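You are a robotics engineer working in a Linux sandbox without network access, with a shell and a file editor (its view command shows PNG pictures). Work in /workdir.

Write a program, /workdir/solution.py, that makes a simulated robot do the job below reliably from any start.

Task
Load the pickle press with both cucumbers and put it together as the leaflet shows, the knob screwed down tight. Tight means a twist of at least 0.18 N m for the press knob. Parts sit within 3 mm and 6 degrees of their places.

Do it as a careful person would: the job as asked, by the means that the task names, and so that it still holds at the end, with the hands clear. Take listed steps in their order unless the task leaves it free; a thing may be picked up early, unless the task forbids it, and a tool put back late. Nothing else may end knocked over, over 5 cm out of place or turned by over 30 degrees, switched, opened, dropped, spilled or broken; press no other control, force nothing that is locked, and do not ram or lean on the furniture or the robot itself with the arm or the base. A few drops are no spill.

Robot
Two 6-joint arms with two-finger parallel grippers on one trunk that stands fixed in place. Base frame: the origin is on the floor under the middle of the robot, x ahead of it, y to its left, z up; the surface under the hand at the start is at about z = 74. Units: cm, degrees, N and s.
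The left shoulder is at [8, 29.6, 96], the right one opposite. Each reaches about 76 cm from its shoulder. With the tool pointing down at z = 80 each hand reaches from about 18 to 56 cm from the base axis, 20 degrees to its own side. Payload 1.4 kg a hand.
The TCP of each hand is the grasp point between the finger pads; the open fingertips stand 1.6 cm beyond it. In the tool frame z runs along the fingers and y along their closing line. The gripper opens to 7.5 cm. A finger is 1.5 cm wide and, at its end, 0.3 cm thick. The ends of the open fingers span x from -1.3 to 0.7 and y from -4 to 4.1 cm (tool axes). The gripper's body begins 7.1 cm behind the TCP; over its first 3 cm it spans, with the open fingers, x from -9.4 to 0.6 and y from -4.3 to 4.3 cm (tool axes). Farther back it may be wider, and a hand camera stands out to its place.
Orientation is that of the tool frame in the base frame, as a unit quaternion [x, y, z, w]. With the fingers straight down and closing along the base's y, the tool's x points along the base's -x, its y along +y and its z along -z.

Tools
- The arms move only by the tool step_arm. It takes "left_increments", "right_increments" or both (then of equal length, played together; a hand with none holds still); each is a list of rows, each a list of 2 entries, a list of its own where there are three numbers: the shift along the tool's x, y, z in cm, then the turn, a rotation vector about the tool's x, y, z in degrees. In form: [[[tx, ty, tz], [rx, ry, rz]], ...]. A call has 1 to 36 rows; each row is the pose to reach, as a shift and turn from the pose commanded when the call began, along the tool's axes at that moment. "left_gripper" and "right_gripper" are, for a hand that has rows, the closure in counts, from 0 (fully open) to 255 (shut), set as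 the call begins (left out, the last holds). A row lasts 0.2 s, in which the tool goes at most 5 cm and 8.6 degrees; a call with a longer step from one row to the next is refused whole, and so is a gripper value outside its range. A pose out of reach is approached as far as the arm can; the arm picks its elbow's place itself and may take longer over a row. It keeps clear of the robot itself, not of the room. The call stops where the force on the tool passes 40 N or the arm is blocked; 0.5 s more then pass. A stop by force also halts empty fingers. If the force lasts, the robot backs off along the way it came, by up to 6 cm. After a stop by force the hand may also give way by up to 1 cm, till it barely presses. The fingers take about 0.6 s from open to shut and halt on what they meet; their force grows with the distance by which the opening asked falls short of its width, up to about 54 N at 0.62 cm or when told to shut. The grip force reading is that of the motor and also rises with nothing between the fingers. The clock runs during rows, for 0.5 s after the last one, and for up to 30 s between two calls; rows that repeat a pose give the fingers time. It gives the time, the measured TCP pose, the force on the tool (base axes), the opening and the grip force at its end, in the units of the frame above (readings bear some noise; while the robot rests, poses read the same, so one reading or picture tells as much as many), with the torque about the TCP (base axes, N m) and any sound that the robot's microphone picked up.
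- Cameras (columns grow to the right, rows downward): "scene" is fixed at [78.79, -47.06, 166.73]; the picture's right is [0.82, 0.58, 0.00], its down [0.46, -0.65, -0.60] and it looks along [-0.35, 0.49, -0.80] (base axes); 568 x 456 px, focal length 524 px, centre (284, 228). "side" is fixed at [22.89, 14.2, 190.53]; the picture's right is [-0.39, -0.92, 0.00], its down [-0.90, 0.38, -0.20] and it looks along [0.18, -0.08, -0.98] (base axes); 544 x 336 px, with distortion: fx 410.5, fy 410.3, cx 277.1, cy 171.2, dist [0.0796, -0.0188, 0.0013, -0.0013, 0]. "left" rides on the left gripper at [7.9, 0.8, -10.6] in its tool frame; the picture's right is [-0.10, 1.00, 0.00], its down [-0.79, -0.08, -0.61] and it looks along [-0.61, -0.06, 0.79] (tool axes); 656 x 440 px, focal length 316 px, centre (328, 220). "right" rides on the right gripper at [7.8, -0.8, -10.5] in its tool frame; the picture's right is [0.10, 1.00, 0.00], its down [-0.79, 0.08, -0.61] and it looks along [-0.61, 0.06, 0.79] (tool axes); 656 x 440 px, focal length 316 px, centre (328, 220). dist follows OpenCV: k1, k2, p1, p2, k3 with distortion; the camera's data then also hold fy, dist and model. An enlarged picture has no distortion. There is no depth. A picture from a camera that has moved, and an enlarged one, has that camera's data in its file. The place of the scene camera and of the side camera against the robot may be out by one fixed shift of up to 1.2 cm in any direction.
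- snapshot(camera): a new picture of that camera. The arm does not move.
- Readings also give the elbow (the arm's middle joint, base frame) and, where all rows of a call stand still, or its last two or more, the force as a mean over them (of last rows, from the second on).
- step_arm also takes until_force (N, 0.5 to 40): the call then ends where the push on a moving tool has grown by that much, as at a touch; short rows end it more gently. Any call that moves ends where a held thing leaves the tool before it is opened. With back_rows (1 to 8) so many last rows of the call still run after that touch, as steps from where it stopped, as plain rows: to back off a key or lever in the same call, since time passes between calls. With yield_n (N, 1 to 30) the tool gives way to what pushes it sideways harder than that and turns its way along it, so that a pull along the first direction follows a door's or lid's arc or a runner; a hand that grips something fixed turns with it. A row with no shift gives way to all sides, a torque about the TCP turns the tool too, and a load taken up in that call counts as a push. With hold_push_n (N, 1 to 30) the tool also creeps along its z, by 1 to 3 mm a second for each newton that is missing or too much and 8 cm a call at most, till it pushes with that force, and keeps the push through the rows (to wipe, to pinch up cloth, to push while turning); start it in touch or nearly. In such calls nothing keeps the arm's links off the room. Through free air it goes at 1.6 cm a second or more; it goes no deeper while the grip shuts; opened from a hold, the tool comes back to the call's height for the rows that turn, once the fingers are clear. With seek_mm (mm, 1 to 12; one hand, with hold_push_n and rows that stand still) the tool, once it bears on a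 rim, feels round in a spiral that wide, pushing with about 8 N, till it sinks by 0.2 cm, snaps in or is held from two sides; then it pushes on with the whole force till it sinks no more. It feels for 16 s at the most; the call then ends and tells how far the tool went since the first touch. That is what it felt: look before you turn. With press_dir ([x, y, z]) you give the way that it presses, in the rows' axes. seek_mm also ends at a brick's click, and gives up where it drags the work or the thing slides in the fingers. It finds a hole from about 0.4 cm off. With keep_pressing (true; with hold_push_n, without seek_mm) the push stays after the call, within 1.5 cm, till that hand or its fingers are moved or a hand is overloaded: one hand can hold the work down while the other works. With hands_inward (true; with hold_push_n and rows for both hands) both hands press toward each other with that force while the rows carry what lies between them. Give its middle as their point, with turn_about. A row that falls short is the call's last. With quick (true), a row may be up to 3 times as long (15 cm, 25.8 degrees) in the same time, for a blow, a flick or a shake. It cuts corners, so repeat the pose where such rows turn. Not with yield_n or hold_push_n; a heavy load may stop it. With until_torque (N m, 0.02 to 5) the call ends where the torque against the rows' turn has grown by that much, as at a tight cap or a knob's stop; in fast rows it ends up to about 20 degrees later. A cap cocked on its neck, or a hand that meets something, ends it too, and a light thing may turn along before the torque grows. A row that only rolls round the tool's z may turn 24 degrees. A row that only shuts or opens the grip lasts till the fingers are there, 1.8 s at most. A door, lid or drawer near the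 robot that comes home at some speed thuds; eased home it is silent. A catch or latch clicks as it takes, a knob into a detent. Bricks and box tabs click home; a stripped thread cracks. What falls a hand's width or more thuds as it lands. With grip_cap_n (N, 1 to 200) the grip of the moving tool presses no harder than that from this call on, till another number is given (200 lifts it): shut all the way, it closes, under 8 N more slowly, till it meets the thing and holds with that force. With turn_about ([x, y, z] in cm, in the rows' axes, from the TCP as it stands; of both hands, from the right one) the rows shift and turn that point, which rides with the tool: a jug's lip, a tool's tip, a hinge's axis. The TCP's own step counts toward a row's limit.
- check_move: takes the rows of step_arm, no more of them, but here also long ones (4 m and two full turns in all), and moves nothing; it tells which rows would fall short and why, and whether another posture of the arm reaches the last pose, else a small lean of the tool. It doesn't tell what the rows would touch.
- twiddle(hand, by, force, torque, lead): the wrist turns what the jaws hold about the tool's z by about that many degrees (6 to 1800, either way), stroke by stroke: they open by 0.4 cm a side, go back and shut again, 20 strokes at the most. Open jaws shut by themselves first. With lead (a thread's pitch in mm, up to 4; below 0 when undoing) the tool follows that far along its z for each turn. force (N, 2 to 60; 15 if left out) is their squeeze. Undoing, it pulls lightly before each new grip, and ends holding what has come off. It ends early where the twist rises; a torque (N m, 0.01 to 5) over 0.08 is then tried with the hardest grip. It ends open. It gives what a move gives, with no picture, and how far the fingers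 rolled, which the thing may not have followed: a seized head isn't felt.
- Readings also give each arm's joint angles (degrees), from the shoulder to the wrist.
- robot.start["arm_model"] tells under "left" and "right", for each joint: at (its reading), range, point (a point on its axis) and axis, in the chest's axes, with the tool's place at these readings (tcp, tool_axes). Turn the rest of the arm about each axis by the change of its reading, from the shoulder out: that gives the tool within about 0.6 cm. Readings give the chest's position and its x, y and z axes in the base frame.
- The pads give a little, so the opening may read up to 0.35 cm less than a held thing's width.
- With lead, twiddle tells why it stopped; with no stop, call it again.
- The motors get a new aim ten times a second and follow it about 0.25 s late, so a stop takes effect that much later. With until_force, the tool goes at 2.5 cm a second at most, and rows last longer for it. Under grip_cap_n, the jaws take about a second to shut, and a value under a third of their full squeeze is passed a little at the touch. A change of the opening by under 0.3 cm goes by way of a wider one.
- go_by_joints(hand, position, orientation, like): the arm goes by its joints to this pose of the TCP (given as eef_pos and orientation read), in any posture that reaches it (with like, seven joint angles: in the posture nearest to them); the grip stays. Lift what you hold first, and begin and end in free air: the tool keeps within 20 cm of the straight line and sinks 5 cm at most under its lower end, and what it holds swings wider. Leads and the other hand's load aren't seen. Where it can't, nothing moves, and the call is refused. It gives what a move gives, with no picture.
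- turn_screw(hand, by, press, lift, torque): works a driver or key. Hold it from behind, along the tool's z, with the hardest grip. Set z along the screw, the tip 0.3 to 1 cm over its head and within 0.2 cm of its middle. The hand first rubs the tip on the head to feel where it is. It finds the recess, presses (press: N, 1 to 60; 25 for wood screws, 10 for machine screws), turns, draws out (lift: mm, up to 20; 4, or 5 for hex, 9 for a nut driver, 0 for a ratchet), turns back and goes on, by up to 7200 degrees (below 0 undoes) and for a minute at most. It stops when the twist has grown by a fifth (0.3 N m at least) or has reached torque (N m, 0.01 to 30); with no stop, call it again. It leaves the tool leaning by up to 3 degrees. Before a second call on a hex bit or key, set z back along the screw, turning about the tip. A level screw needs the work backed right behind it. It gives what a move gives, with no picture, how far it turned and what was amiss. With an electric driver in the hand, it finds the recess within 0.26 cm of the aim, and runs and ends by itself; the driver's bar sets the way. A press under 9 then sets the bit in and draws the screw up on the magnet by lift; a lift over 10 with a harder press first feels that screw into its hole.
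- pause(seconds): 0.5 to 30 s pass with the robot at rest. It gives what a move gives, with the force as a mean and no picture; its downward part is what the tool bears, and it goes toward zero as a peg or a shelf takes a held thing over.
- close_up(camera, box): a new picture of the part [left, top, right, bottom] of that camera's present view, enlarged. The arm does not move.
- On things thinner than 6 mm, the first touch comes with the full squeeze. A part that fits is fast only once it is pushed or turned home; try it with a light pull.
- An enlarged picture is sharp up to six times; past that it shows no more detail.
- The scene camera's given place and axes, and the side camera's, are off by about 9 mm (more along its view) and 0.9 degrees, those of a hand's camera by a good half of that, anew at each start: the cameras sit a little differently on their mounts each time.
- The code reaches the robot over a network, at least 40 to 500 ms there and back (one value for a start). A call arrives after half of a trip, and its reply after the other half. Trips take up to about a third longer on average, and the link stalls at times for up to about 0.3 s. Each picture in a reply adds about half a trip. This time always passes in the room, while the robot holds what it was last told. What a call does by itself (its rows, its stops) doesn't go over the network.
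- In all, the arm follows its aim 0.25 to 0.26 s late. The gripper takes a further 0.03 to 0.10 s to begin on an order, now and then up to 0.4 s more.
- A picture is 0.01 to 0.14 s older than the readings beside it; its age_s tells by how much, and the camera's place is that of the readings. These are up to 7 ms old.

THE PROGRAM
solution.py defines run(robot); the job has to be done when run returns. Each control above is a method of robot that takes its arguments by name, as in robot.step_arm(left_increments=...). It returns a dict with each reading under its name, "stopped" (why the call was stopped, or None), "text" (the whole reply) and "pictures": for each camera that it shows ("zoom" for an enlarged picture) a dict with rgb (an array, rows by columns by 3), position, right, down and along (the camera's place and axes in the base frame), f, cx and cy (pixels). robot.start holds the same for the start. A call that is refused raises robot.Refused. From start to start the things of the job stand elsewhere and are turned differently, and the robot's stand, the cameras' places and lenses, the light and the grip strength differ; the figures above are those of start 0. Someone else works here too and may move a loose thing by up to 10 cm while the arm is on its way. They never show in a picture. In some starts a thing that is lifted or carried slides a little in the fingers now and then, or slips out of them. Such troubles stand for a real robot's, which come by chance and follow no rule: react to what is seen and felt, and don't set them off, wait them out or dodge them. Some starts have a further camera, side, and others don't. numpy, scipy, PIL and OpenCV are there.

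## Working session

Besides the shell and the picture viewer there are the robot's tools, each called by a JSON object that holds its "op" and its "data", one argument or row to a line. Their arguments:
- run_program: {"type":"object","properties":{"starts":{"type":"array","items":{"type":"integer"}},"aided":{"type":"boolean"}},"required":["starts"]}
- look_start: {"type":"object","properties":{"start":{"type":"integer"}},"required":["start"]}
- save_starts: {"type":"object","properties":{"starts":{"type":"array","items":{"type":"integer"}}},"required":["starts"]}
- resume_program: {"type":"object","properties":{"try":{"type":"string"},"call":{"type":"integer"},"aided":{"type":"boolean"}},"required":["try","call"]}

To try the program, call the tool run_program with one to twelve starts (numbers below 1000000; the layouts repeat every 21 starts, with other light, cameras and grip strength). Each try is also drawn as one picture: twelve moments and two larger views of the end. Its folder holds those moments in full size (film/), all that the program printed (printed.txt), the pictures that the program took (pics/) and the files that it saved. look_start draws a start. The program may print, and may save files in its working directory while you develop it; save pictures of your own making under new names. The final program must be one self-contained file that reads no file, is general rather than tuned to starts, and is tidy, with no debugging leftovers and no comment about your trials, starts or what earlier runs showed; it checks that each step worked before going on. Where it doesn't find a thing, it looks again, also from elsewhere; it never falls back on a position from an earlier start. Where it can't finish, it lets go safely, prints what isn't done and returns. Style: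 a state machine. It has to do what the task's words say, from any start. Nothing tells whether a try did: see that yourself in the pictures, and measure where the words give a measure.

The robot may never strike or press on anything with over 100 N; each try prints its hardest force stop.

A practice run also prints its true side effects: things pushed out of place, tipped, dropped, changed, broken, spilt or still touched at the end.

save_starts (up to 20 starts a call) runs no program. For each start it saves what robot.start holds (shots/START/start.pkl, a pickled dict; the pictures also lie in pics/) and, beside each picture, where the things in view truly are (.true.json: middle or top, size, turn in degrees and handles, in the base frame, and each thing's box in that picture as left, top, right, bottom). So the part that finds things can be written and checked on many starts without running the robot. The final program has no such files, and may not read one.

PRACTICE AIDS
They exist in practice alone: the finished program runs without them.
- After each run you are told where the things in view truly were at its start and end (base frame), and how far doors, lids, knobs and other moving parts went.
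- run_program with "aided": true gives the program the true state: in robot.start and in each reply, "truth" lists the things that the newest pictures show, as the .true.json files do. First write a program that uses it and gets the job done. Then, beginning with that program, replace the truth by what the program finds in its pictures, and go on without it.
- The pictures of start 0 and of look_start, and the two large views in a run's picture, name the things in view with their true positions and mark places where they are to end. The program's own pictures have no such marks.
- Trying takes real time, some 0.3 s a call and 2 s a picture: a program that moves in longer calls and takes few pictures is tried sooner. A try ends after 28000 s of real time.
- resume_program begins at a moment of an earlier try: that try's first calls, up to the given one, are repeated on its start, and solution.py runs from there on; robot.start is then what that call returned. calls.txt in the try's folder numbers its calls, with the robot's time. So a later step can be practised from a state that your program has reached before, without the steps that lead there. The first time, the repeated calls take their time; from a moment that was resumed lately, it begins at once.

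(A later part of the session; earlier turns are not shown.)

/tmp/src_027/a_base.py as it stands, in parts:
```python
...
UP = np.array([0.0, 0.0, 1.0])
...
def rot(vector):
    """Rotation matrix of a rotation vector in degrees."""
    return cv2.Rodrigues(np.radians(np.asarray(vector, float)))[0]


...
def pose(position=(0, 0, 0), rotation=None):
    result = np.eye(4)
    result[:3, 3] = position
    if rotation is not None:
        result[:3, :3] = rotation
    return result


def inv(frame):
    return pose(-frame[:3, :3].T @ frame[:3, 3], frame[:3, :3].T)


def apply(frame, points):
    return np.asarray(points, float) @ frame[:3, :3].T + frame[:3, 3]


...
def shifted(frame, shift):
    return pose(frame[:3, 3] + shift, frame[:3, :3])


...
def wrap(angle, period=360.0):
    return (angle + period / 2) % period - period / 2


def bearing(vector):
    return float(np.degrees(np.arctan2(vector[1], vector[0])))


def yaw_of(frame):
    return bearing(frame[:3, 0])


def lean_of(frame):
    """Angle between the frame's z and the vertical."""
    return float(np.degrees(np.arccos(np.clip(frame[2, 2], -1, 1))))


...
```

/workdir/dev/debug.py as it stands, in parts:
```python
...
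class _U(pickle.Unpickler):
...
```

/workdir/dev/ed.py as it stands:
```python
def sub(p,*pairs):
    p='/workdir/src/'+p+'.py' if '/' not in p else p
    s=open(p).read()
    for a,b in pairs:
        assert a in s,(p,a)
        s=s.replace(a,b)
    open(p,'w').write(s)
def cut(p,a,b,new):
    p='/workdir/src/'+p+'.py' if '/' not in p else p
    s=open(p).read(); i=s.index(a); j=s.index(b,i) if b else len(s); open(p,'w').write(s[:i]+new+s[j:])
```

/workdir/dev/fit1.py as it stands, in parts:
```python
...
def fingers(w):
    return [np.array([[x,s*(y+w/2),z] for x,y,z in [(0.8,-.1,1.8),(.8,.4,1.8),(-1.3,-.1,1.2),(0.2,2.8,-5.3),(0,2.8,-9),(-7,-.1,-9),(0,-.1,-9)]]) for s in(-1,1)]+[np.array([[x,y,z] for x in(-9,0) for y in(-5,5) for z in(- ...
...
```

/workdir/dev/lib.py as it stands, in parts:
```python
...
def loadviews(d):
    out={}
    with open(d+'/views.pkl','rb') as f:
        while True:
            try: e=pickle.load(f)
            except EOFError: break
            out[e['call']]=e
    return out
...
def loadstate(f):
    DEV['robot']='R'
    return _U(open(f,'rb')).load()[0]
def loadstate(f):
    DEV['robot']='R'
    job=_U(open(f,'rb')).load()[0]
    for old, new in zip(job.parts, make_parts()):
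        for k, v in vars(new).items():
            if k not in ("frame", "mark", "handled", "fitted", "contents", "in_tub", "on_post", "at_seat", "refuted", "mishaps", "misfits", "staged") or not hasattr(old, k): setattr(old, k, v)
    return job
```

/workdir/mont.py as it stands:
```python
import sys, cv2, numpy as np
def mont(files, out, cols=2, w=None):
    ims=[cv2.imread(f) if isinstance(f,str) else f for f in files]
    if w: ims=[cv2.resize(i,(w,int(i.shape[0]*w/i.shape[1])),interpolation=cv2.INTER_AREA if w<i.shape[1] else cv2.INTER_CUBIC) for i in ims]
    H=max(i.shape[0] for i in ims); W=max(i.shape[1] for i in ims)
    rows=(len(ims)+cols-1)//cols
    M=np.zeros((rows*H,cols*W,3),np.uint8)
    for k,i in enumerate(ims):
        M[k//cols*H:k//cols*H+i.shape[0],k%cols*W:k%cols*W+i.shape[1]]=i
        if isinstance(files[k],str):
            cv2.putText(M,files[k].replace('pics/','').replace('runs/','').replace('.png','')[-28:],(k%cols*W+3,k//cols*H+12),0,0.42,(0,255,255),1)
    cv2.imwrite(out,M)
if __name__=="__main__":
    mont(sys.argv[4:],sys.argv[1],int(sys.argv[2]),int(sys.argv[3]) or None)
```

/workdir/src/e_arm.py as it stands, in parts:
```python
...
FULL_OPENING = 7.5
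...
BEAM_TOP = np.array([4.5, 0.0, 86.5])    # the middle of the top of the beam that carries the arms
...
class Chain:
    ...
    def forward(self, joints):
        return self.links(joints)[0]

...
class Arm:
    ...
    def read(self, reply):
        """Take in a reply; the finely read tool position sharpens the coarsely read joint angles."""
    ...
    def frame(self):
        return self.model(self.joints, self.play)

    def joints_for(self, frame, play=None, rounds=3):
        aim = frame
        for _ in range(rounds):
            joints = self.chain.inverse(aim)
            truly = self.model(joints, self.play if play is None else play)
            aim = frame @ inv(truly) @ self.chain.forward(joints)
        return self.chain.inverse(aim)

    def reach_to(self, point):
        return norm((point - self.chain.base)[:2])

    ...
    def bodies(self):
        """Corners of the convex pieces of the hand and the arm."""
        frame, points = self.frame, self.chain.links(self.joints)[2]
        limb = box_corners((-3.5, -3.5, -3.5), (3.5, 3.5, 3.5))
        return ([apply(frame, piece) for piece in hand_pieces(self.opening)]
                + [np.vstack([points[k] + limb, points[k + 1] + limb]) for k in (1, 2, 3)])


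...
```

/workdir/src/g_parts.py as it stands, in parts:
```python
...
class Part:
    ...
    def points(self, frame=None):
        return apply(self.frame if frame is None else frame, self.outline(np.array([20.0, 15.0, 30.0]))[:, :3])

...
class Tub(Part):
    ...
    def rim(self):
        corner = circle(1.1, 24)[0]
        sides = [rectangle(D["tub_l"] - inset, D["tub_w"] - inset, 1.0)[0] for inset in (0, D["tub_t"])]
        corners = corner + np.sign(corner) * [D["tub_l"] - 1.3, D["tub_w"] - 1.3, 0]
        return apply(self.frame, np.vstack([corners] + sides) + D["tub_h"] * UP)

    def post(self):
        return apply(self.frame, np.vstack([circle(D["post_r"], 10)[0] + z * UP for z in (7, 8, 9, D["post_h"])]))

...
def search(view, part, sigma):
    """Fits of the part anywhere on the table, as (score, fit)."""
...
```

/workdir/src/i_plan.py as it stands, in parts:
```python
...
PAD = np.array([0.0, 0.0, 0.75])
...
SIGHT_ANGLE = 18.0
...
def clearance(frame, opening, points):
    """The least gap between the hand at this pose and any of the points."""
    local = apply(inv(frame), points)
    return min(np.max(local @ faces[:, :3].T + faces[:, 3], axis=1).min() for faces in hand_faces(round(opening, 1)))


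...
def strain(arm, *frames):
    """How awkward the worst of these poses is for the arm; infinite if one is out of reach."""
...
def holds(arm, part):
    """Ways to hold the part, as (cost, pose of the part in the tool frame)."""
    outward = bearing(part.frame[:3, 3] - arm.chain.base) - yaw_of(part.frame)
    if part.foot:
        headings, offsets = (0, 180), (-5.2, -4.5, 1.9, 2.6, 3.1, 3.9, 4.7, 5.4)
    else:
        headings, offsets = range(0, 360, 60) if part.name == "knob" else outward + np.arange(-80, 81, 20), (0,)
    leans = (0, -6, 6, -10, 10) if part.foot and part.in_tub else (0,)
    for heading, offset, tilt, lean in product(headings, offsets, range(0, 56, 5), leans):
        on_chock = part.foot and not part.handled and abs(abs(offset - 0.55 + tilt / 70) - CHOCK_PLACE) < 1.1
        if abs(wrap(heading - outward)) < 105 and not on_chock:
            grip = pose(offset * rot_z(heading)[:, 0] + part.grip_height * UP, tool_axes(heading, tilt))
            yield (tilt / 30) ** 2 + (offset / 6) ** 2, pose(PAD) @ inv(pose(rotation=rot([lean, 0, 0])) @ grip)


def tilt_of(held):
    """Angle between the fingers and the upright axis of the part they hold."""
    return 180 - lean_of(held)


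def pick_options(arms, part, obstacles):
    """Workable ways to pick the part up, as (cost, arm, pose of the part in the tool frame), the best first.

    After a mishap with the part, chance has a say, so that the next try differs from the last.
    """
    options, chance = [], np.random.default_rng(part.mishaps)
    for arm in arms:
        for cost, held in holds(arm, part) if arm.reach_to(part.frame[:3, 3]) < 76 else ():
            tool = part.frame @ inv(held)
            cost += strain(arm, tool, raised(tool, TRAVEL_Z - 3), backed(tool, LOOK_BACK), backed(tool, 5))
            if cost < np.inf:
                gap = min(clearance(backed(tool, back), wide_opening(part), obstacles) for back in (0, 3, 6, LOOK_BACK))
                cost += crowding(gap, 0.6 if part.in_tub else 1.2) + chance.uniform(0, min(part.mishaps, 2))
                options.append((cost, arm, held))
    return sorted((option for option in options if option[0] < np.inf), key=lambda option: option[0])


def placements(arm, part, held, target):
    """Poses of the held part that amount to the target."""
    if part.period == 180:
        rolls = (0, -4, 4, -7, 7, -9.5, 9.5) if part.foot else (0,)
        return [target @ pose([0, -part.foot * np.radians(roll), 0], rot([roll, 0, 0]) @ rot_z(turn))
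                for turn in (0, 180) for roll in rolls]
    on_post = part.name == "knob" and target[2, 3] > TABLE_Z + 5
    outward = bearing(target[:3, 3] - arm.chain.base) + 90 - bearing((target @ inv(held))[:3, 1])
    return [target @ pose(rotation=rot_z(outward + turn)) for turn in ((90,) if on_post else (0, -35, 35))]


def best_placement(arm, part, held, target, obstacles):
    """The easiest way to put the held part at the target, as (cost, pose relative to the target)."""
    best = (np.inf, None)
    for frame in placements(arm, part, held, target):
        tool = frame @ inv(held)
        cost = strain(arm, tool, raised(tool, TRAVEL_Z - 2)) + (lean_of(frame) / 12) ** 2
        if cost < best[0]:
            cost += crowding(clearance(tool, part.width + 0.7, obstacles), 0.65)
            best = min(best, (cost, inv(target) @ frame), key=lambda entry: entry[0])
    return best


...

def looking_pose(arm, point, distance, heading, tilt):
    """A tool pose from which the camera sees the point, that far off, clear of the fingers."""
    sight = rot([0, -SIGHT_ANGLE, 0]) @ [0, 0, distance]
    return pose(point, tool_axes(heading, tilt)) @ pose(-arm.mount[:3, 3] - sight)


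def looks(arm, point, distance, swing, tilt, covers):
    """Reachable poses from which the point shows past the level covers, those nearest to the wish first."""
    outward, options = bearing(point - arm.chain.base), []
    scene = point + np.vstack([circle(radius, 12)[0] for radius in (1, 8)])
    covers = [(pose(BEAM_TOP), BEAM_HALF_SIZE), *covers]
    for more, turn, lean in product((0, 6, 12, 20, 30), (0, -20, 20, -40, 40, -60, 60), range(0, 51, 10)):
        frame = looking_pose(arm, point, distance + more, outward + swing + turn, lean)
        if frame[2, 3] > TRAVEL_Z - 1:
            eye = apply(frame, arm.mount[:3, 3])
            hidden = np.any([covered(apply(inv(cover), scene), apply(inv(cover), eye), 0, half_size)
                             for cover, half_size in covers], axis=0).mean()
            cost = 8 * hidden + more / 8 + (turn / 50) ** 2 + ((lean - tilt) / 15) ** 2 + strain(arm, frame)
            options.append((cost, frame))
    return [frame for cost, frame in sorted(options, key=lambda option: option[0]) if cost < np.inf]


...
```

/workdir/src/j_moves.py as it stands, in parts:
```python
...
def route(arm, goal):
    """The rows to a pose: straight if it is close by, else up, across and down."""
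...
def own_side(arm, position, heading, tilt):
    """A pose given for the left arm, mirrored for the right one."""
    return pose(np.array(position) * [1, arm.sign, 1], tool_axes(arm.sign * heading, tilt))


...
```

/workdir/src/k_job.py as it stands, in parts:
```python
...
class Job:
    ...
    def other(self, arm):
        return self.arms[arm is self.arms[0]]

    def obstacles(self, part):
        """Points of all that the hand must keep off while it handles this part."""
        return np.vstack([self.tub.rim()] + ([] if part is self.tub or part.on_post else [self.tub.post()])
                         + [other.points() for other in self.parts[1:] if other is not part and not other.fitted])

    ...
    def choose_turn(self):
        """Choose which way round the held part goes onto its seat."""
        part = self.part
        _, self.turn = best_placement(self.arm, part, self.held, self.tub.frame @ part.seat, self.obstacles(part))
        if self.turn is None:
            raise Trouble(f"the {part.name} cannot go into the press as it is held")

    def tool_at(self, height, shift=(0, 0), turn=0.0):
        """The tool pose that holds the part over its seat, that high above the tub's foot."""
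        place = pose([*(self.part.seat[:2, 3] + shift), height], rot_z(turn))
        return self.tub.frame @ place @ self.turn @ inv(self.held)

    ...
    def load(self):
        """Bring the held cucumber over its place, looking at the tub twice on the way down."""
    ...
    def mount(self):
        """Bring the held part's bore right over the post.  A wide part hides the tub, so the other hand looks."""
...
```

```bash
cd /workdir; cat > sum.sh <<'E'
#!/bin/bash
# usage: sum.sh runprefix
for d in /workdir/runs/$1*; do echo "== $(basename $d)"; grep -E "TROUBLE|STOP|CHECK.*False|SOUND|FINAL|LOOK AGAIN|lowered 0\.[0-9]|SLID" $d/notes.txt | sed -E "s/ l0.0//g; s/ +/ /g" | cut -c1-${2:-230}; done
E
chmod +x sum.sh; ./sum.sh 029
```

```text
== 029_start0
87 180s CHECK first cucumber False [-0.25 -0.1 -0. 0. 0. -0.86] ['[ -9.59 -36.79 1.7 ] y171.0 t11', '[ 0.29 -3.11 1.7 ] y179.0 t12']
268 501s SLID [ 0.03 -0.02 0.02 -2.03 0. -4.22]
498 978s FINAL ['[0. 0. 8.5] y3.0 t0'] ['[ 0.1 -0. 5.4] y-180.0 t0'] ['[ 0.1 -0. 5.7] y-130.0 t0'] ['[0. 0. 2.9] y-180.0 t0'] ['[0.16 3.3 1.7 ] y-179.0 t11', '[ 0.14 -3.3 1.7 ] y-180.0 t11']
== 029_start1
237 468s lowered 0.2 [0.05 0.09 6.55] y179.9 l0.1 ['[-0.19 0.11 6.5 ] y-0.0 t0'] [([32.0, -0.1, 79.0], 94.0, 0, 74.0)]
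276 532s lowered 0.2 [0.13 0.13 9.46] y-135.8 l0.7 ['[0. 0. 9.6] y-16.0 t0'] [([32.0, -0.1, 79.0], 94.0, 0, 74.0)]
441 891s FINAL ['[0. 0. 8.5] y-150.0 t0'] ['[ 0.12 -0.08 5.4 ] y0.0 t0'] ['[ 0.12 -0.08 5.7 ] y159.0 t0'] ['[0.1 0.02 2.9 ] y-180.0 t0'] ['[0.15 3.17 1.7 ] y178.0 t11', '[-0.02 -3.35 1.7 ] y179.0 t11']
== 029_start10
124 266s SLID [-0.14 -0. 0.36 0.13 -2.07 0.26]
140 288s CHECK second cucumber False [-0.4 -0.04 -0.01 0. 0. 0.32] ['[-0.38 -3.32 1.7 ] y-0.0 t11', '[0.19 3.11 1.7 ] y-0.0 t9']
264 529s lowered 0.2 [-0.06 0.05 6.77] y-179.4 l0.6 ['[ 0.2 -0.09 6.7 ] y-179.0 t1'] [([31.4, 0.0, 79.0], -92.0, 0, 74.0)]
309 607s SLID [-0.08 0.02 0.38 -0.23 -0.23 2.01]
478 968s FINAL ['[0. 0. 8.5] y-142.0 t0'] ['[-0.01 0.1 5.4 ] y-180.0 t0'] ['[0. 0. 5.7] y127.0 t0'] ['[-0.1 -0.01 2.9 ] y0.0 t0'] ['[-0.13 -3.12 1.7 ] y0.0 t11', '[0.13 3.12 1.7 ] y0.0 t11']
== 029_start12
122 246s CHECK second cucumber False [-0.26 -0.02 -0.03 0. 0. 0.12] ['[-0.24 -3.2 1.7 ] y-0.0 t13', '[-0.05 3.1 1.7 ] y-0.0 t11']
159 311s SLID [-0.04 -0.01 -0.01 0.08 -0.09 2.29]
288 548s SLID [-0.09 0.05 0.56 -0.86 -0.72 1.99]
436 880s FINAL ['[0. 0. 8.5] y-111.0 t0'] ['[ 0.1 -0.1 5.4] y-0.0 t0'] ['[0. 0. 5.7] y119.0 t0'] ['[0. 0. 2.9] y-1.0 t0'] ['[-0.05 -3. 1.7 ] y-0.0 t11', '[-0.05 3.1 1.7 ] y-0.0 t11']
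== 029_start3
225 464s STOP stopped in row 9 (right hand): the held thing left the tool; the commanded pose is now the measured one []
227 466s TROUBLE it slipped out of the right hand
230 471s LOOK AGAIN lid [([54.9, -14.9, 75.5], 0.0, 0, 74.4)]
252 509s STOP stopped in row 9 (right hand): the held thing left the tool; the commanded pose is now the measured one []
254 511s TROUBLE it slipped out of the right hand
257 515s LOOK AGAIN lid [([55.5, -14.5, 75.7], 2.0, 1, 74.4)]
280 552s SLID [ 0.07 0.01 -0.01 -1.71 -0.59 -4.5 ]
282 557s TROUBLE the left hand has nowhere to look from
286 560s TROUBLE the left hand has nowhere to look from
290 564s TROUBLE the left hand has nowhere to look from
298 582s LOOK AGAIN lid [([55.6, -14.6, 75.9], 6.0, 2, 74.3)]
313 607s SLID [ 0.45 0.12 -0.12 -1.18 -2.02 -0.9 ]
315 612s TROUBLE the left hand has nowhere to look from
319 616s TROUBLE the left hand has nowhere to look from
323 619s TROUBLE the left hand has nowhere to look from
331 637s LOOK AGAIN lid [([55.5, -14.8, 75.6], 5.0, 1, 74.4)]
352 673s TROUBLE the left hand has nowhere to look from
== 029_start4
135 330s CHECK first cucumber False [ 0.2 -0.16 0.02 0. 0. -0.11] ['[ 0.01 -3.22 1.7 ] y-1.0 t10', '[0.18 3.1 1.7 ] y0.0 t10']
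160 386s CHECK first cucumber False [-0.17 -0.35 -0.01 0. 0. -0.11] ['[ 0.01 -3.22 1.7 ] y-1.0 t10', '[-0.25 2.85 1.7 ] y0.0 t8']
189 459s CHECK first cucumber False [-0.06 -0.3 -0. 0. 0. -1.14] ['[ 0.01 -3.22 1.7 ] y-1.0 t10', '[-0.04 2.93 1.7 ] y-1.0 t11']
217 522s CHECK first cucumber False [ 0.35 -0.23 -0.04 0. 0. 0.19] ['[ 0.05 -3.73 1.7 ] y0.0 t24', '[0.35 2.88 1.7 ] y1.0 t13']
218 522s CHECK second cucumber False [ 0.02 -0.55 -0. 0. 0. -0.28] ['[ 0.05 -3.73 1.7 ] y0.0 t24', '[0.35 2.88 1.7 ] y1.0 t13']
243 586s CHECK first cucumber False [ 0.41 -0.28 -0.02 0. 0. 0.27] ['[-0.01 -3.32 1.7 ] y0.0 t34', '[0.45 2.87 1.7 ] y1.0 t13']
379 900s lowered 0.2 [ 0.08 -0. 9.44] y170.7 l0.4 ['[0. 0. 9.6] y-9.0 t0'] [([31.0, 10.0, 79.0], -83.0, 0, 74.0)]
415 1003s TROUBLE step_arm was refused: row 5 steps farther than a row can; nothing moved
417 1006s TROUBLE the right arm cannot reach that far
419 1009s TROUBLE the right arm cannot reach that far
421 1012s TROUBLE the right arm cannot reach that far
423 1015s TROUBLE the right arm cannot reach that far
425 1018s TROUBLE the right arm cannot reach that far
427 1020s TROUBLE the right arm cannot reach that far
429 1023s TROUBLE the right arm cannot reach that far
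431 1026s TROUBLE the right arm cannot reach that far
== 029_start7
136 271s CHECK second cucumber False [ 0.21 -0.25 -0. 0. 0. -0.28] ['[ 0.18 -3.45 1.7 ] y0.0 t15', '[0.12 3.41 1.7 ] y0.0 t9']
203 389s TROUBLE the sleeve is not where it was
208 397s LOOK AGAIN sleeve [([38.1, 2.7, 75.4], 77.0, 0, 74.0)]
471 925s FINAL ['[0. 0. 8.5] y176.0 t0'] ['[0. 0. 5.4] y-180.0 t0'] ['[0.1 0.01 5.7 ] y91.0 t0'] ['[0. 0. 2.9] y1.0 t0'] ['[ 0.17 -3.1 1.7 ] y-1.0 t11', '[0.11 3.32 1.7 ] y0.0 t11']
== 029_start8
117 229s CHECK second cucumber False [-0.12 -0.44 -0.01 0. 0. -0.32] ['[0.12 3.64 1.7 ] y-180.0 t33', '[-0.03 -3.2 1.7 ] y-180.0 t10']
142 270s CHECK second cucumber False [-0.14 -0.26 -0.01 0. 0. -1.55] ['[0.17 3.44 1.7 ] y179.0 t53', '[-0.03 -3.2 1.7 ] y-180.0 t10']
171 317s CHECK first cucumber False [-0. -0.28 -0. 0. 0. -0.4 ] ['[0.16 3.73 1.7 ] y179.0 t78', '[ 0.07 -2.96 1.7 ] y179.0 t17']
172 317s CHECK second cucumber False [-0.13 -0.53 -0.02 0. 0. -1.04] ['[0.16 3.73 1.7 ] y179.0 t78', '[ 0.07 -2.96 1.7 ] y179.0 t17']
197 357s CHECK second cucumber False [-0.13 -0.55 -0.02 0. 0. -0.76] ['[0.16 3.73 1.7 ] y179.0 t79', '[ 0.09 -3.06 1.7 ] y-180.0 t11']
531 1022s FINAL ['[0. 0. 8.5] y11.0 t0'] ['[0. 0. 5.4] y179.0 t0'] ['[0.1 0.03 5.7 ] y59.0 t0'] ['[0.1 0.03 2.9 ] y-180.0 t0'] ['[0.23 3.79 1.7 ] y179.0 t79', '[ 0.07 -2.98 1.7 ] y-180.0 t11']
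```

```bash
cd /workdir && awk '$1>=378 && $1<=417' runs/029_start4/notes.txt | grep -vE "fit |STATE|learn" | sed -E "s/ l0.0//g; s/ +/ /g" | cut -c1-200;  awk '$1>=404 && $1<=417' runs/029_start4/moves.txt | sed -E "s/ +/ /g"; ls runs/029_start4/film
```

```text
379 900s lowered 0.2 [ 0.08 -0. 9.44] y170.7 l0.4 ['[0. 0. 9.6] y-9.0 t0'] [([31.0, 10.0, 79.0], -83.0, 0, 74.0)]
384 919s sight tub [30.91 10.17 74.17] y-83.5 truth [([31.0, 10.0, 79.0], -83.0, 0, 74.0)]
385 919s sight knob [31.02 10.1 83.63] y-96.5 truth [([31.0, 10.0, 85.1], 84.0, 0, 83.5)]
385 919s knob 0.92 ['[0. 0. 9.5] y167.0 t0'] [([31.0, 10.0, 79.0], -83.0, 0, 74.0)]
386 924s regripped 4.87 [-0.12 0.22 0.25 -0.01 0.05 0.08]
390 936s twists [0.06 0.08 0.04 0.09] ['[0.2 0. 9.6] y-13.0 t2'] [([32.0, 12.3, 79.4], -90.0, 2, 74.0)]
394 947s sight tub [31.62 12.38 74.18] y-90.2 truth [([31.8, 12.3, 79.0], -90.0, 0, 74.0)]
395 947s sight knob [31.77 12.36 83.55] y-137.8 truth [([31.8, 12.3, 85.1], -17.0, 0, 83.5)]
395 947s knob 0.83 ['[0. 0. 9.5] y73.0 t0'] [([31.8, 12.3, 79.0], -90.0, 0, 74.0)]
397 955s regripped 4.87 [ 0.19 -0.15 -0.09 -0.01 -0.26 -0.41]
401 968s twists [0.09 0.05 0.07 0.04] ['[0.1 0. 9.4] y-118.0 t1'] [([32.3, 13.2, 79.1], -91.0, 1, 74.0)]
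405 979s sight tub [32.2 13.34 74.19] y-91.6 truth [([32.3, 13.2, 79.0], -91.0, 0, 74.0)]
406 979s sight knob [32.34 13.32 83.5 ] y-149.0 truth [([32.3, 13.2, 85.0], 151.0, 0, 83.4)]
406 979s knob 0.79 ['[0. 0. 9.4] y-118.0 t0'] [([32.3, 13.2, 79.0], -91.0, 0, 74.0)]
408 986s regripped 4.87 [ 0.12 -0.02 -0.17 0.07 -0.29 -0.24]
412 999s twists [0.04 0.09 0.07 0.08] ['[0.1 0.01 9.4 ] y61.0 t1'] [([34.1, 15.4, 79.2], -98.0, 1, 74.0)]
415 1003s TROUBLE step_arm was refused: row 5 steps farther than a row can; nothing moved
417 1006s TROUBLE the right arm cannot reach that far
404 right 30 1 at [ 64.4 55.4 47.8 74.4 89. -89.8] step [ 7.43 -5.33 11.33 -6.99 -9.49 -182.06] lead [ 0.44 -1.7 0.78 -0.19 0.71 -0.57] off [-0.05 0.35 -0.64 0.57 0.65 0.13]
407 right 6 1 at [ 64.5 60.4 38.7 78.7 88.9 -90. ] step [-0. 4.32 -7.98 3.42 -0.76 -0.37] lead [ 0.46 1.28 -0.99 0.47 -0.53 -0.63] off [ 0.04 -0.39 0.33 -0.07 -0.13 -0.01]
409 right 8 0 at [ 62.8 73.3 -3.1 90.5 88.4 -44. ] step [ -1.7 12.72 -40.88 10.98 -0.25 46.22] lead [-0.06 2.55 5.38 -2.82 -0.89 0.76] off [ -0.02 -5.96 26.27 -11.48 -0.87 -0.21]
410 right 8 0 at [60.1 72.5 -1.2 84.6 93.6 1.2] step [ -2.68 5.2 -24.37 5.59 6.08 45.41] lead [-0.06 2.57 3.48 1.49 0.27 0.63] off [ 0.29 -5.73 25.23 -9.04 -1.15 -0.01]
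411 right 8 0 at [58.3 72. 8.1 86.3 99.3 46.6] step [ -2.12 5.2 -15.97 10.73 6.83 45.41] lead [-0.06 2.78 -0.47 1.08 0.52 0.54] off [ 0.83 -3.65 13.12 -5.9 0.07 -0.8 ]
412 right 8 0 at [ 57.6 72.2 9. 94.2 101.6 94. ] step [ -1.51 3.79 -12.21 13.74 2.28 48.16] lead [-0.06 2.54 -0.59 -6.47 -0.31 0.53] off [ 0.26 -2.87 10.3 -10.29 0.11 -5.66]
413 right 1 0 at [ 57.9 69.3 19.3 83.9 101.7 88.3] step [0. 0. 0. 0. 0. 0.] lead [ 0.2 -0.19 -0.04 0.03 -0.03 -0.02] off [ 0.14 0.64 -1.29 0.68 -0.11 -0.3 ]
416 right 1 0 at [ 58.1 70.1 17.6 84.7 101.6 88. ] step [0. 0. 0. 0. 0. 0.] lead [ 0.2 -0.19 -0.04 0.03 -0.03 -0.02] off [ 0.07 0.95 -1.98 0.98 -0.02 0. ]
00_0s.png
01_32s.png
02_103s.png
03_134s.png
04_175s.png
05_250s.png
06_318s.png
07_447s.png
08_567s.png
09_702s.png
10_968s.png
11_1037s.png
```

```bash
cd /workdir && cat > dev/tray.py <<'E'
exec(open('/workdir/dev/lib.py').read())
for d in sys.argv[1:]:
    V=loadviews(d); last={}
    for c,e in V.items():
        for n,t in e['truth'].items():
            if 'tray' in n or 'leaf' in n:
                p=np.r_[t['centre'],t['yaw']]
                if n in last and np.abs(p-last[n][1])[:3].max()>0.15: print(d,n,last[n][0],'->',c,last[n][1],p)
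                last[n]=(c,p)
E
./py dev/tray.py runs/029* runs/027*; awk '$1>=25 && $1<=136' runs/029_start4/notes.txt | grep -E "plan|STATE|grasp|gripped|before rel" | grep -vE "deliver|choose" | sed -E "s/ l0.0//g; s/ +/ /g" | cut -c1-160
```

```text
28 67s STATE approach tub None
28 67s plan right tilt 30 [3.8 0. 7.3] [30.8 10. 74. ] y-83.2
33 112s STATE grasp tub right
36 120s grasp miss [ 0.03 0.1 -0.04]
37 123s gripped 1.12 35.9
37 123s STATE lift tub right
40 128s STATE set_down tub right
43 138s before release [30.59 9.74 74.09] y-83.0 l0.6 [([30.7, 9.9, 79.1], -83.0, 0, 74.0)] tub [([30.7, 9.9, 79.1], -83.0, 0, 74.0)]
48 147s STATE study_tub tub right
73 197s STATE approach first cucumber left
73 197s plan left tilt 10 [3.1 0. 0.5] False
78 209s STATE grasp first cucumber left
81 216s grasp miss [0.02 0.02 0.07]
82 219s gripped 2.48 19.8
82 219s STATE lift first cucumber left
85 225s STATE load first cucumber left
91 235s STATE bed first cucumber left
96 250s before release [33.79 10.16 75.69] y-82.8 l6.8 [([52.8, 39.5, 75.7], -8.0, 11, 74.1), ([33.6, 10.0, 75.7], -83.0, 18, 74.0)] tub [([30.7, 9.8, 79.0], -8
101 260s STATE check first cucumber left
105 264s STATE approach second cucumber left
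105 264s plan left tilt 20 [ 5.2 0. -0.8] False
110 278s STATE grasp second cucumber left
113 286s grasp miss [ 0.03 -0.1 0.02]
114 289s gripped 2.48 18.4
114 289s STATE lift second cucumber left
117 295s STATE load second cucumber left
123 306s STATE bed second cucumber left
126 316s before release [27.65 9.45 75.66] y-83.1 l4.0 [([27.6, 9.4, 75.7], -84.0, 5, 74.3), ([33.8, 10.1, 75.7], -83.0, 10, 74.2)] tub [([30.7, 9.8, 79.0], -83
131 325s STATE check second cucumber left
136 330s STATE approach first cucumber left
136 330s plan left tilt 14 [3.1 0. 0.5] False
```

```bash
cd /workdir && cat > dev/cuk.py <<'E'
exec(open('/workdir/dev/lib.py').read())
import re
def mine(line,sgn):
    out=[]
    for m in re.finditer(r"'\[(.*?)\] y(\S+) l\S+ t(\d+)'",line):
        p=np.array(m[1].split(),float)
        if abs(p[1])<6 and abs(p[0])<3 and p[1]*sgn>0: return (p[:2]*flip).round(2).tolist(),int(m[3])
for d in sys.argv[1:]:
    lines=open(d+'/notes.txt').read().split('\n')
    for f in sorted(glob.glob(d+'/s*_bed.pkl')):
        c=int(f.split('/s')[-1][:4])
        job=loadstate(f); arm,part,tub=job.arm,job.part,job.tub
        truth=_U(open(f,'rb')).load()[3]
        flip=1 if abs(wrap(truth['tub']['yaw']-yaw_of(tub.frame)))<90 else -1
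        cost,turn=best_placement(arm,part,job.held,tub.frame@part.seat,job.obstacles(part))
        if turn is None: print('none'); continue
        tool=tub.frame@part.seat@turn@inv(job.held)
        seg=[l for l in lines if l and c-12<=int(l.split()[0])<=c+22]
        dn=[l for l in seg if '  down' in l and int(l.split()[0])>c]; ck=[l for l in seg if 'CHECK '+part.name in l and int(l.split()[0])>c]; op=[l for l in seg if 'opened' in l and int(l.split()[0])>c]
        gr=[l.split()[3] for l in seg if 'gripped' in l]
        if not dn or not ck: continue
        r=inv(tub.frame)@tool; sgn=np.sign(part.seat[1,3])*flip
        rad=abs(wrap(bearing(tool[:3,3]-arm.chain.base)-yaw_of(tub.frame),180))
        print(d[-2:],c,part.name[:3],arm.side[0],'R' if part.at_seat else ' ','rad',round(rad),'tilt',round(tilt_of(job.held)),'pad %.1f'%apply(r,PAD)[0],'roll',round(lean_of(turn)),'post %.2f'%min(clearance(shifted(tool,h*UP),o,tub.post()) for h in (0,2,4,6) for o in (2.6,3.4)),'rim %.2f'%clearance(tool,3.4,tub.rim()),gr[:1], 'est',re.search(r'down (\[.*?\])',dn[0])[1],mine(dn[0],sgn),mine(op[0],sgn),mine(ck[0],sgn))
E
./py dev/cuk.py runs/029*
```

```text
t0 74 fir l   rad 16 tilt 30 pad -5.0 roll 9 post 0.18 rim 0.55 ['2.49'] est [-0.06  3.08  1.45] ([-0.3, 2.91], 20) ([-0.29, 3.11], 12) ([-0.29, 3.11], 12)
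t0 98 fir l R rad 12 tilt 5 pad 3.1 roll 4 post 1.24 rim 0.22 ['2.5'] est [0.05 3.16 1.68] ([-0.09, 3.21], 9) ([-0.09, 3.21], 11) ([-0.09, 3.21], 11)
t0 129 sec l   rad 24 tilt 30 pad -5.1 roll 7 post 0.32 rim 0.32 ['2.48'] est [-0.09 -3.02  1.51] ([-0.21, -3.09], 4) ([-0.22, -3.29], 11) ([-0.22, -3.39], 14)
t1 93 fir l   rad 38 tilt 11 pad 3.6 roll 7 post 0.85 rim 0.48 ['2.51'] est [0.02 3.04 1.92] ([0.22, 3.09], 18) ([0.23, 3.29], 10) ([0.23, 3.29], 10)
t1 125 sec l   rad 30 tilt 21 pad 5.6 roll 4 post 1.26 rim 0.10 ['2.49'] est [-0.03 -3.11  1.67] ([-0.0, -2.91], 6) ([-0.12, -3.2], 18) ([-0.12, -3.2], 18)
10 97 fir l   rad 43 tilt 11 pad 3.4 roll 7 post 0.73 rim 0.57 ['2.51'] est [0.06 3.07 1.69] ([0.2, 2.91], 18) ([0.19, 3.11], 9) ([0.19, 3.11], 9)
10 127 sec l   rad 35 tilt 22 pad 5.2 roll 7 post 0.67 rim 0.51 ['2.48'] est [-0.04 -3.02  1.61] ([-0.39, -3.12], 4) ([-0.38, -3.32], 13) ([-0.38, -3.32], 11)
10 152 sec r R rad 33 tilt 10 pad -3.0 roll 4 post 0.35 rim 0.26 ['2.51'] est [ 0.02 -3.12  1.69] ([-0.09, -3.21], 16) ([-0.09, -3.11], 13) ([-0.09, -3.11], 13)
12 76 fir l   rad 9 tilt 10 pad 3.1 roll 7 post 0.52 rim 0.52 ['2.52'] est [-0.03  3.01  1.71] ([-0.05, 3.0], 18) ([-0.05, 3.1], 11) ([-0.05, 3.1], 11)
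12 106 sec l   rad 16 tilt 25 pad 5.7 roll 7 post 0.55 rim 0.44 ['2.48'] est [-0.12 -3.07  1.69] ([-0.25, -3.0], 4) ([-0.24, -3.2], 13) ([-0.24, -3.2], 13)
12 133 sec l R rad 17 tilt 5 pad 2.5 roll 7 post 0.61 rim 0.47 ['2.52'] est [-0.03 -3.03  1.69] ([-0.05, -3.0], 11) ([-0.05, -3.0], 11) ([-0.05, -3.0], 11)
t3 95 fir l   rad 54 tilt 20 pad -5.5 roll 4 post 1.19 rim 0.17 ['2.49'] est [0.06 3.08 1.69] ([-0.16, 3.22], 7) ([-0.18, 3.32], 11) ([-0.18, 3.32], 11)
t3 126 sec l   rad 59 tilt 26 pad -5.7 roll 7 post 0.49 rim 0.40 ['2.49'] est [-0.02 -3.02  1.72] ([-0.09, -2.96], 19) ([-0.05, -3.16], 9) ([-0.05, -3.16], 9)
t4 91 fir l   rad 44 tilt 10 pad 3.2 roll 7 post 0.56 rim 0.59 ['2.48'] est [0.04 2.98 1.69] ([0.15, 2.9], 18) ([0.08, 3.11], 10) ([0.08, 3.11], 10)
t4 123 sec l   rad 34 tilt 20 pad 5.7 roll 4 post 1.41 rim 0.10 ['2.48'] est [-0.05 -3.16  1.68] ([0.02, -3.13], 5) ([0.01, -3.22], 10) ([0.01, -3.22], 10)
t4 147 fir l R rad 44 tilt 10 pad 3.3 roll 7 post 0.60 rim 0.56 ['2.52'] est [0.01 3.05 1.7 ] ([-0.25, 2.85], 7) ([-0.25, 2.85], 8) ([-0.25, 2.85], 8)
t4 173 fir r R rad 39 tilt 11 pad -3.4 roll 7 post 0.68 rim 0.59 ['2.55'] est [-0.    2.95  1.64] ([-0.03, 3.03], 9) ([-0.04, 2.93], 11) ([-0.04, 2.93], 11)
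t4 201 fir r R rad 39 tilt 10 pad -3.2 roll 7 post 0.54 rim 0.53 ['2.55'] est [0.23 2.75 1.67] ([0.42, 2.57], 3) ([0.35, 2.88], 13) ([0.35, 2.88], 13)
t4 230 sec l R rad 38 tilt 5 pad 2.6 roll 7 post 0.67 rim 0.33 ['2.52'] est [-0.   -3.    1.63] ([0.02, -3.13], 29) ([-0.01, -3.32], 34) ([-0.01, -3.32], 34)
t7 92 fir l   rad 43 tilt 30 pad -5.1 roll 9 post 0.25 rim 0.51 ['2.49'] est [0.05 3.16 1.62] ([0.08, 3.11], 21) ([0.12, 3.41], 11) ([0.12, 3.41], 11)
t7 122 sec l   rad 34 tilt 30 pad -5.0 roll 9 post 0.12 rim 0.54 ['2.49'] est [-0.01 -2.96  1.6 ] ([0.22, -3.15], 1) ([0.18, -3.45], 15) ([0.18, -3.45], 15)
t7 147 sec l R rad 27 tilt 10 pad 3.0 roll 7 post 0.38 rim 0.51 ['2.52'] est [ 0.07 -3.01  1.67] ([0.12, -3.14], 14) ([0.12, -3.14], 12) ([0.12, -3.14], 11)
t8 72 fir l   rad 1 tilt 5 pad 2.7 roll 7 post 0.81 rim 0.38 ['2.52'] est [0.1  3.05 1.83] ([-0.02, 2.98], 18) ([0.03, 3.2], 10) ([0.03, 3.2], 10)
t8 102 sec l   rad 9 tilt 5 pad 2.6 roll 7 post 0.66 rim 0.51 ['2.52'] est [-0.02 -3.02  1.62] ([-0.07, -3.01], 5) ([-0.12, -3.64], 33) ([-0.12, -3.64], 33)
t8 128 sec l R rad 9 tilt 10 pad 3.3 roll 7 post 0.62 rim 0.56 ['2.52'] est [-0.1  -3.    1.52] ([-0.2, -2.93], 36) ([-0.17, -3.44], 53) ([-0.17, -3.44], 53)
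t8 157 sec l R rad 9 tilt 4 pad 2.7 roll 4 post 0.90 rim 0.23 ['2.52'] est [ 0.06 -3.09  1.6 ] ([-0.03, -3.2], 63) ([-0.16, -3.73], 78) ([-0.16, -3.73], 78)
t8 183 fir l R rad 1 tilt 5 pad 2.6 roll 7 post 0.66 rim 0.46 ['2.52'] est [-0.1   3.04  1.61] ([-0.07, 2.96], 13) ([-0.09, 3.06], 11) ([-0.09, 3.06], 11)
```

```bash
cd /workdir && cat > /tmp/e.py <<'E'
exec(open('/workdir/dev/ed.py').read())
sub('i_plan',("(0, -20, 20, -40, 40, -60, 60), range(0, 51, 10)","range(-100, 101, 20), range(0, 51, 10)"),
("leans = (0, -6, 6, -10, 10) if part.foot and part.in_tub else (0,)","leans = (0, -7, 7, -10, 10) if part.foot else (0,)"),
("rolls = (0, -4, 4, -7, 7, -9.5, 9.5) if","rolls = (0, -3, 3, -7, 7) if"),
("+ (lean_of(frame) / 12) ** 2","+ (lean_of(frame) / 6) ** 2"),
("""        for cost, held in holds(arm, part) if arm.reach_to(part.frame[:3, 3]) < 76 else ():
            tool = part.frame @ inv(held)
""","""        reach = arm.reach_to(part.frame[:3, 3])
        for cost, held in holds(arm, part) if reach < 76 else ():
            tool = part.frame @ inv(held)
            cost += (reach / 55) ** 4
"""))
E
python3 /tmp/e.py; cat > /tmp/a.py <<'E'
exec(open('/workdir/dev/lib.py').read())
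for f in sorted(glob.glob('runs/029_*/s*_mount.pkl')+glob.glob('runs/027_*/s*_mount.pkl')):
    job=loadstate(f); arm,part,tub=job.arm,job.part,job.tub
    if part.half_size[1]<5: continue
    job.choose_turn(); arm.joints=arm.joints_for(job.tool_at(14)); frame=arm.frame@job.held
    avoid=np.vstack(arm.bodies()+[part.points(frame)]); lk=job.other(arm); lk.joints=lk.joints_for(own_side(lk,(26,42,98),30,3))
    L=looks(lk,apply(tub.frame,7*UP),32,0,35,[(frame,part.half_size)])
    ok=[(i,fr) for i,fr in enumerate(L) if clearance(fr,FULL_OPENING,avoid)>8]
    out=None
    for k,(i,fr) in enumerate(ok[:20]):
        c=min(clearance(lk.chain.forward(j),FULL_OPENING,avoid) for j in route(lk,fr))
        if c>6: out=(k,i,round(c,1),apply(fr,lk.mount[:3,3]).round(),fr[:3,3].round()); break
    print(f[5:22],part.name,arm.side,tub.frame[:2,3].round(),len(L),len(ok),out)
E
./py /tmp/a.py; awk '$1>=195 && $1<=212' runs/029_start7/notes.txt | cut -c1-150; ./py mont.py tmp/m.png 3 520 runs/029_start7/v0{19[6-9],20}*sleeve.jpg 2>&1 | tail -1
```

```text
027_start11/s0144 plate left [30. -2.] 83 5 (1, 11, np.float64(10.2), array([ 29., -37.,  95.]), array([ 29., -23.,  94.]))
027_start11/s0212 lid right [30. -2.] 62 6 (0, 7, np.float64(10.4), array([32., 33., 95.]), array([31., 20., 95.]))
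027_start2/s0122_ plate left [45. 19.] 54 26 (0, 7, np.float64(9.3), array([23., -9., 95.]), array([30.,  3., 94.]))
027_start2/s0237_ lid left [45. 19.] 54 29 (0, 5, np.float64(9.5), array([23., -9., 95.]), array([30.,  3., 94.]))
027_start6/s0169_ plate left [44. 20.] 52 30 (0, 1, np.float64(7.9), array([26., -3., 93.]), array([32.,  6., 92.]))
027_start6/s0236_ lid left [44. 20.] 52 32 (0, 4, np.float64(8.4), array([35., -8., 93.]), array([38.,  3., 92.]))
027_start7/s0141_ plate left [28. -2.] 49 4 (1, 11, np.float64(10.2), array([ 29., -37.,  95.]), array([ 28., -24.,  94.]))
027_start7/s0211_ lid right [28. -2.] 47 7 (0, 3, np.float64(9.5), array([ 31.,  30., 101.]), array([29., 17., 98.]))
027_start7/s0220_ lid right [28. -2.] 47 6 (0, 3, np.float64(9.2), array([ 31.,  30., 101.]), array([29., 17., 98.]))
027_start7/s0231_ lid right [27. -2.] 46 6 (0, 3, np.float64(9.1), array([ 31.,  30., 101.]), array([29., 17., 98.]))
027_start7/s0268_ lid right [27. -2.] 48 5 (0, 4, np.float64(8.4), array([31., 33., 95.]), array([29., 20., 95.]))
027_start9/s0146_ plate left [32.  1.] 57 4 (0, 14, np.float64(8.6), array([ 32., -35.,  95.]), array([ 31., -20.,  94.]))
027_start9/s0223_ lid left [32.  1.] 57 11 (1, 8, np.float64(10.7), array([ 32., -35.,  95.]), array([ 31., -20.,  94.]))
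027_start9/s0233_ lid left [32.  1.] 57 11 (1, 8, np.float64(10.7), array([ 32., -35.,  95.]), array([ 31., -20.,  94.]))
027_start9/s0241_ lid left [32.  1.] 57 11 (1, 8, np.float64(10.5), array([ 32., -35.,  95.]), array([ 31., -20.,  94.]))
029_start0/s0154_ plate left [44. 20.] 53 26 (0, 7, np.float64(9.7), array([23., -8., 95.]), array([31.,  4., 95.]))
029_start0/s0266_ lid left [44. 20.] 53 27 (0, 5, np.float64(9.4), array([23., -8., 95.]), array([31.,  4., 95.]))
029_start1/s0150_ plate left [32.  0.] 45 3 (1, 13, np.float64(9.1), array([ 32., -35.,  95.]), array([ 31., -23.,  95.]))
029_start1/s0222_ lid right [32.  0.] 53 7 (1, 7, np.float64(9.8), array([31., 35., 95.]), array([31., 22., 95.]))
029_start10/s0179 plate left [32.  0.] 43 5 (1, 13, np.float64(11.0), array([ 32., -35.,  95.]), array([ 31., -22.,  95.]))
029_start10/s0249 lid right [32.  0.] 53 7 (1, 9, np.float64(10.3), array([31., 36., 95.]), array([31., 21., 95.]))
029_start12/s0159 plate left [42. 20.] 53 28 (0, 4, np.float64(8.2), array([34., -8., 93.]), array([37.,  5., 93.]))
029_start12/s0227 lid left [42. 20.] 53 28 (0, 5, np.float64(10.4), array([22., -8., 95.]), array([28.,  3., 95.]))
029_start3/s0151_ plate left [31. 13.] 67 20 (1, 10, np.float64(7.7), array([ 25., -19., 101.]), array([26., -6., 98.]))
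029_start3/s0280_ lid right [31. 13.] 39 1 None
029_start3/s0284_ lid right [31. 13.] 39 1 None
029_start3/s0288_ lid right [31. 13.] 39 1 None
029_start3/s0313_ lid right [31. 13.] 39 0 None
029_start3/s0317_ lid right [31. 13.] 39 0 None
029_start3/s0321_ lid right [31. 13.] 39 0 None
029_start3/s0350_ lid right [31. 13.] 39 1 None
029_start4/s0256_ plate left [31. 10.] 65 16 (2, 19, np.float64(10.9), array([ 36., -25.,  95.]), array([ 34., -12.,  94.]))
029_start4/s0326_ lid right [31. 10.] 53 1 (0, 11, np.float64(6.5), array([24., 45., 95.]), array([26., 31., 95.]))
029_start7/s0173_ plate left [28.  5.] 57 10 (2, 13, np.float64(10.9), array([ 33., -30.,  95.]), array([ 30., -18.,  94.]))
029_start7/s0256_ lid right [28.  5.] 47 4 (0, 3, np.float64(8.8), array([ 28.,  37., 101.]), array([27., 24., 98.]))
029_start8/s0209_ plate left [45. 17.] 55 26 (0, 4, np.float64(8.7), array([ 35., -11.,  93.]), array([38.,  2., 92.]))
029_start8/s0303_ lid left [45. 17.] 55 28 (0, 6, np.float64(10.1), array([ 22., -10.,  95.]), array([30.,  0., 94.]))
196 380s   fit tub [28.07  4.56 74.06] y-83.1 l0.3 m0.97 v0.83 [0.02 0.02 0.03 0.14 0.17 0.11]
196 380s   sight tub [28.07  4.56 74.06] y-83.1 l0.0 truth [([28.1, 4.5, 79.0], -83.0, 0, 74.0)]
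197 380s   fit plate [28.04  4.54 76.91] y-82.8 l0.3 m0.92 v0.90 [0.01 0.01 0.02 0.18 0.23 0.06]
197 380s   sight plate [28.04  4.54 76.91] y-82.8 l0.0 truth [([28.0, 4.5, 78.3], -83.0, 0, 76.9)]
197 380s   CHECK plate True [ 0.01 -0.04 -0.08  0.    0.    0.25] ['[-0.01 -0.1   2.9 ] y0.0 l0.0 t0']
197 380s STATE choose_step plate left
197 380s STATE approach sleeve left
197 380s   plan left tilt 0 [0.  0.  2.8] False
200 387s   fit sleeve [38.14  2.72 74.11] y7.1 l0.2 m0.93 v1.00 [0.03 0.01 0.07 0.22 0.31 5.  ]
200 387s   sight sleeve [38.14  2.72 74.11] y7.1 l0.0 truth [([38.1, 2.7, 75.4], 77.0, 0, 74.0)]
202 389s   fit sleeve [38.11  2.67 74.19] y7.1 l0.2 m0.55 v1.00 [ 0.06  0.01  0.17  0.78  0.99 10.  ]
203 389s TROUBLE the sleeve is not where it was
203 389s STATE recover sleeve left
208 397s STATE look_again sleeve left
208 397s LOOK AGAIN sleeve [([38.1, 2.7, 75.4], 77.0, 0, 74.0)]
211 400s   fit sleeve [38.12  2.7  74.1 ] y7.1 l0.3 m0.90 v1.00 [0.02 0.02 0.09 0.26 0.28 5.  ]
211 400s   sight sleeve [38.12  2.7  74.1 ] y7.1 l0.0 truth [([38.1, 2.7, 75.4], 77.0, 0, 74.0)]
211 400s STATE choose_step sleeve left
211 400s STATE approach sleeve left
211 400s   plan left tilt 0 [0.  0.  2.8] False
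AttributeError: 'NoneType' object has no attribute 'shape'
```

```bash
cd /workdir && cat > /tmp/e.py <<'E'
exec(open('/workdir/dev/ed.py').read())
sub('i_plan',('''def looking_pose(arm, point, distance, heading, tilt):
    """A tool pose from which the camera sees the point, that far off, clear of the fingers."""
    sight = rot([0, -SIGHT_ANGLE, 0]) @ [0, 0, distance]''','''def looking_pose(arm, point, distance, heading, tilt, aside):
    """A tool pose from which the camera sees the point, that far off and aside, clear of the fingers."""
    sight = rot([0, -SIGHT_ANGLE, 0]) @ rot([aside, 0, 0]) @ [0, 0, distance]'''),
('''    for more, turn, lean in product((0, 6, 12, 20, 30), range(-100, 101, 20), range(0, 51, 10)):
        frame = looking_pose(arm, point, distance + more, outward + swing + turn, lean)''','''    for more, turn, lean, aside in product((0, 6, 12, 20, 30), range(-60, 61, 20), range(0, 51, 10), asides):
        frame = looking_pose(arm, point, distance + more, outward + swing + turn, lean, aside)'''),
("    covers = [(pose(BEAM_TOP)","    asides = (0, -28, 28) if covers else (0,)\n    covers = [(pose(BEAM_TOP)"),
("""            cost = 8 * hidden + more / 8 + (turn / 50) ** 2 + ((lean - tilt) / 15) ** 2 + strain(arm, frame)
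            options.append((cost, frame))""","""            cost = 8 * hidden + more / 8 + (turn / 50) ** 2 + ((lean - tilt) / 15) ** 2 + abs(aside) / 50
            options.append((cost + strain(arm, frame), frame))"""))
E
python3 /tmp/e.py; time ./py /tmp/a.py | sed 's/np.float64//; s/array//g' | grep -E "029_start(3|4|7|1/)"; ./py mont.py tmp/m.png 3 520 runs/029_start7/v02[01]*_sleeve.jpg
```

```text
029_start1/s0150_ plate left [32.  0.] 158 25 (2, 32, (9.6), ([ 26., -38., 102.]), ([ 34., -29.,  99.]))
029_start1/s0222_ lid right [32.  0.] 174 31 (2, 28, (8.1), ([38., 35., 94.]), ([42., 23., 93.]))
029_start3/s0151_ plate left [31. 13.] 203 67 (3, 30, (7.7), ([ 25., -19., 101.]), ([26., -6., 98.]))
029_start3/s0280_ lid right [31. 13.] 129 13 (0, 15, (11.2), ([ 15.,  49., 102.]), ([25., 42., 99.]))
029_start3/s0284_ lid right [31. 13.] 129 13 (0, 15, (11.1), ([ 15.,  49., 102.]), ([25., 42., 99.]))
029_start3/s0288_ lid right [31. 13.] 129 13 (0, 15, (11.1), ([ 15.,  49., 102.]), ([25., 42., 99.]))
029_start3/s0313_ lid right [31. 13.] 129 12 (0, 15, (11.5), ([ 15.,  49., 102.]), ([25., 42., 99.]))
029_start3/s0317_ lid right [31. 13.] 129 12 (0, 15, (11.1), ([ 15.,  49., 102.]), ([25., 42., 99.]))
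029_start3/s0321_ lid right [31. 13.] 129 12 (0, 15, (11.1), ([ 15.,  49., 102.]), ([25., 42., 99.]))
029_start3/s0350_ lid right [31. 13.] 129 16 (0, 12, (8.0), ([29., 47., 99.]), ([35., 37., 96.]))
029_start4/s0256_ plate left [31. 10.] 206 61 (2, 26, (8.9), ([ 30., -26.,  94.]), ([ 36., -15.,  93.]))
029_start4/s0326_ lid right [31. 10.] 151 10 (0, 28, (9.5), ([ 18.,  47., 102.]), ([29., 38., 99.]))
029_start7/s0173_ plate left [28.  5.] 181 39 (1, 24, (10.6), ([ 28., -34., 102.]), ([ 34., -23.,  99.]))
029_start7/s0256_ lid right [28.  5.] 141 26 (0, 17, (9.2), ([34., 40., 94.]), ([38., 27., 93.]))
real	0m30.220s
user	0m30.350s
sys	0m0.064s
```

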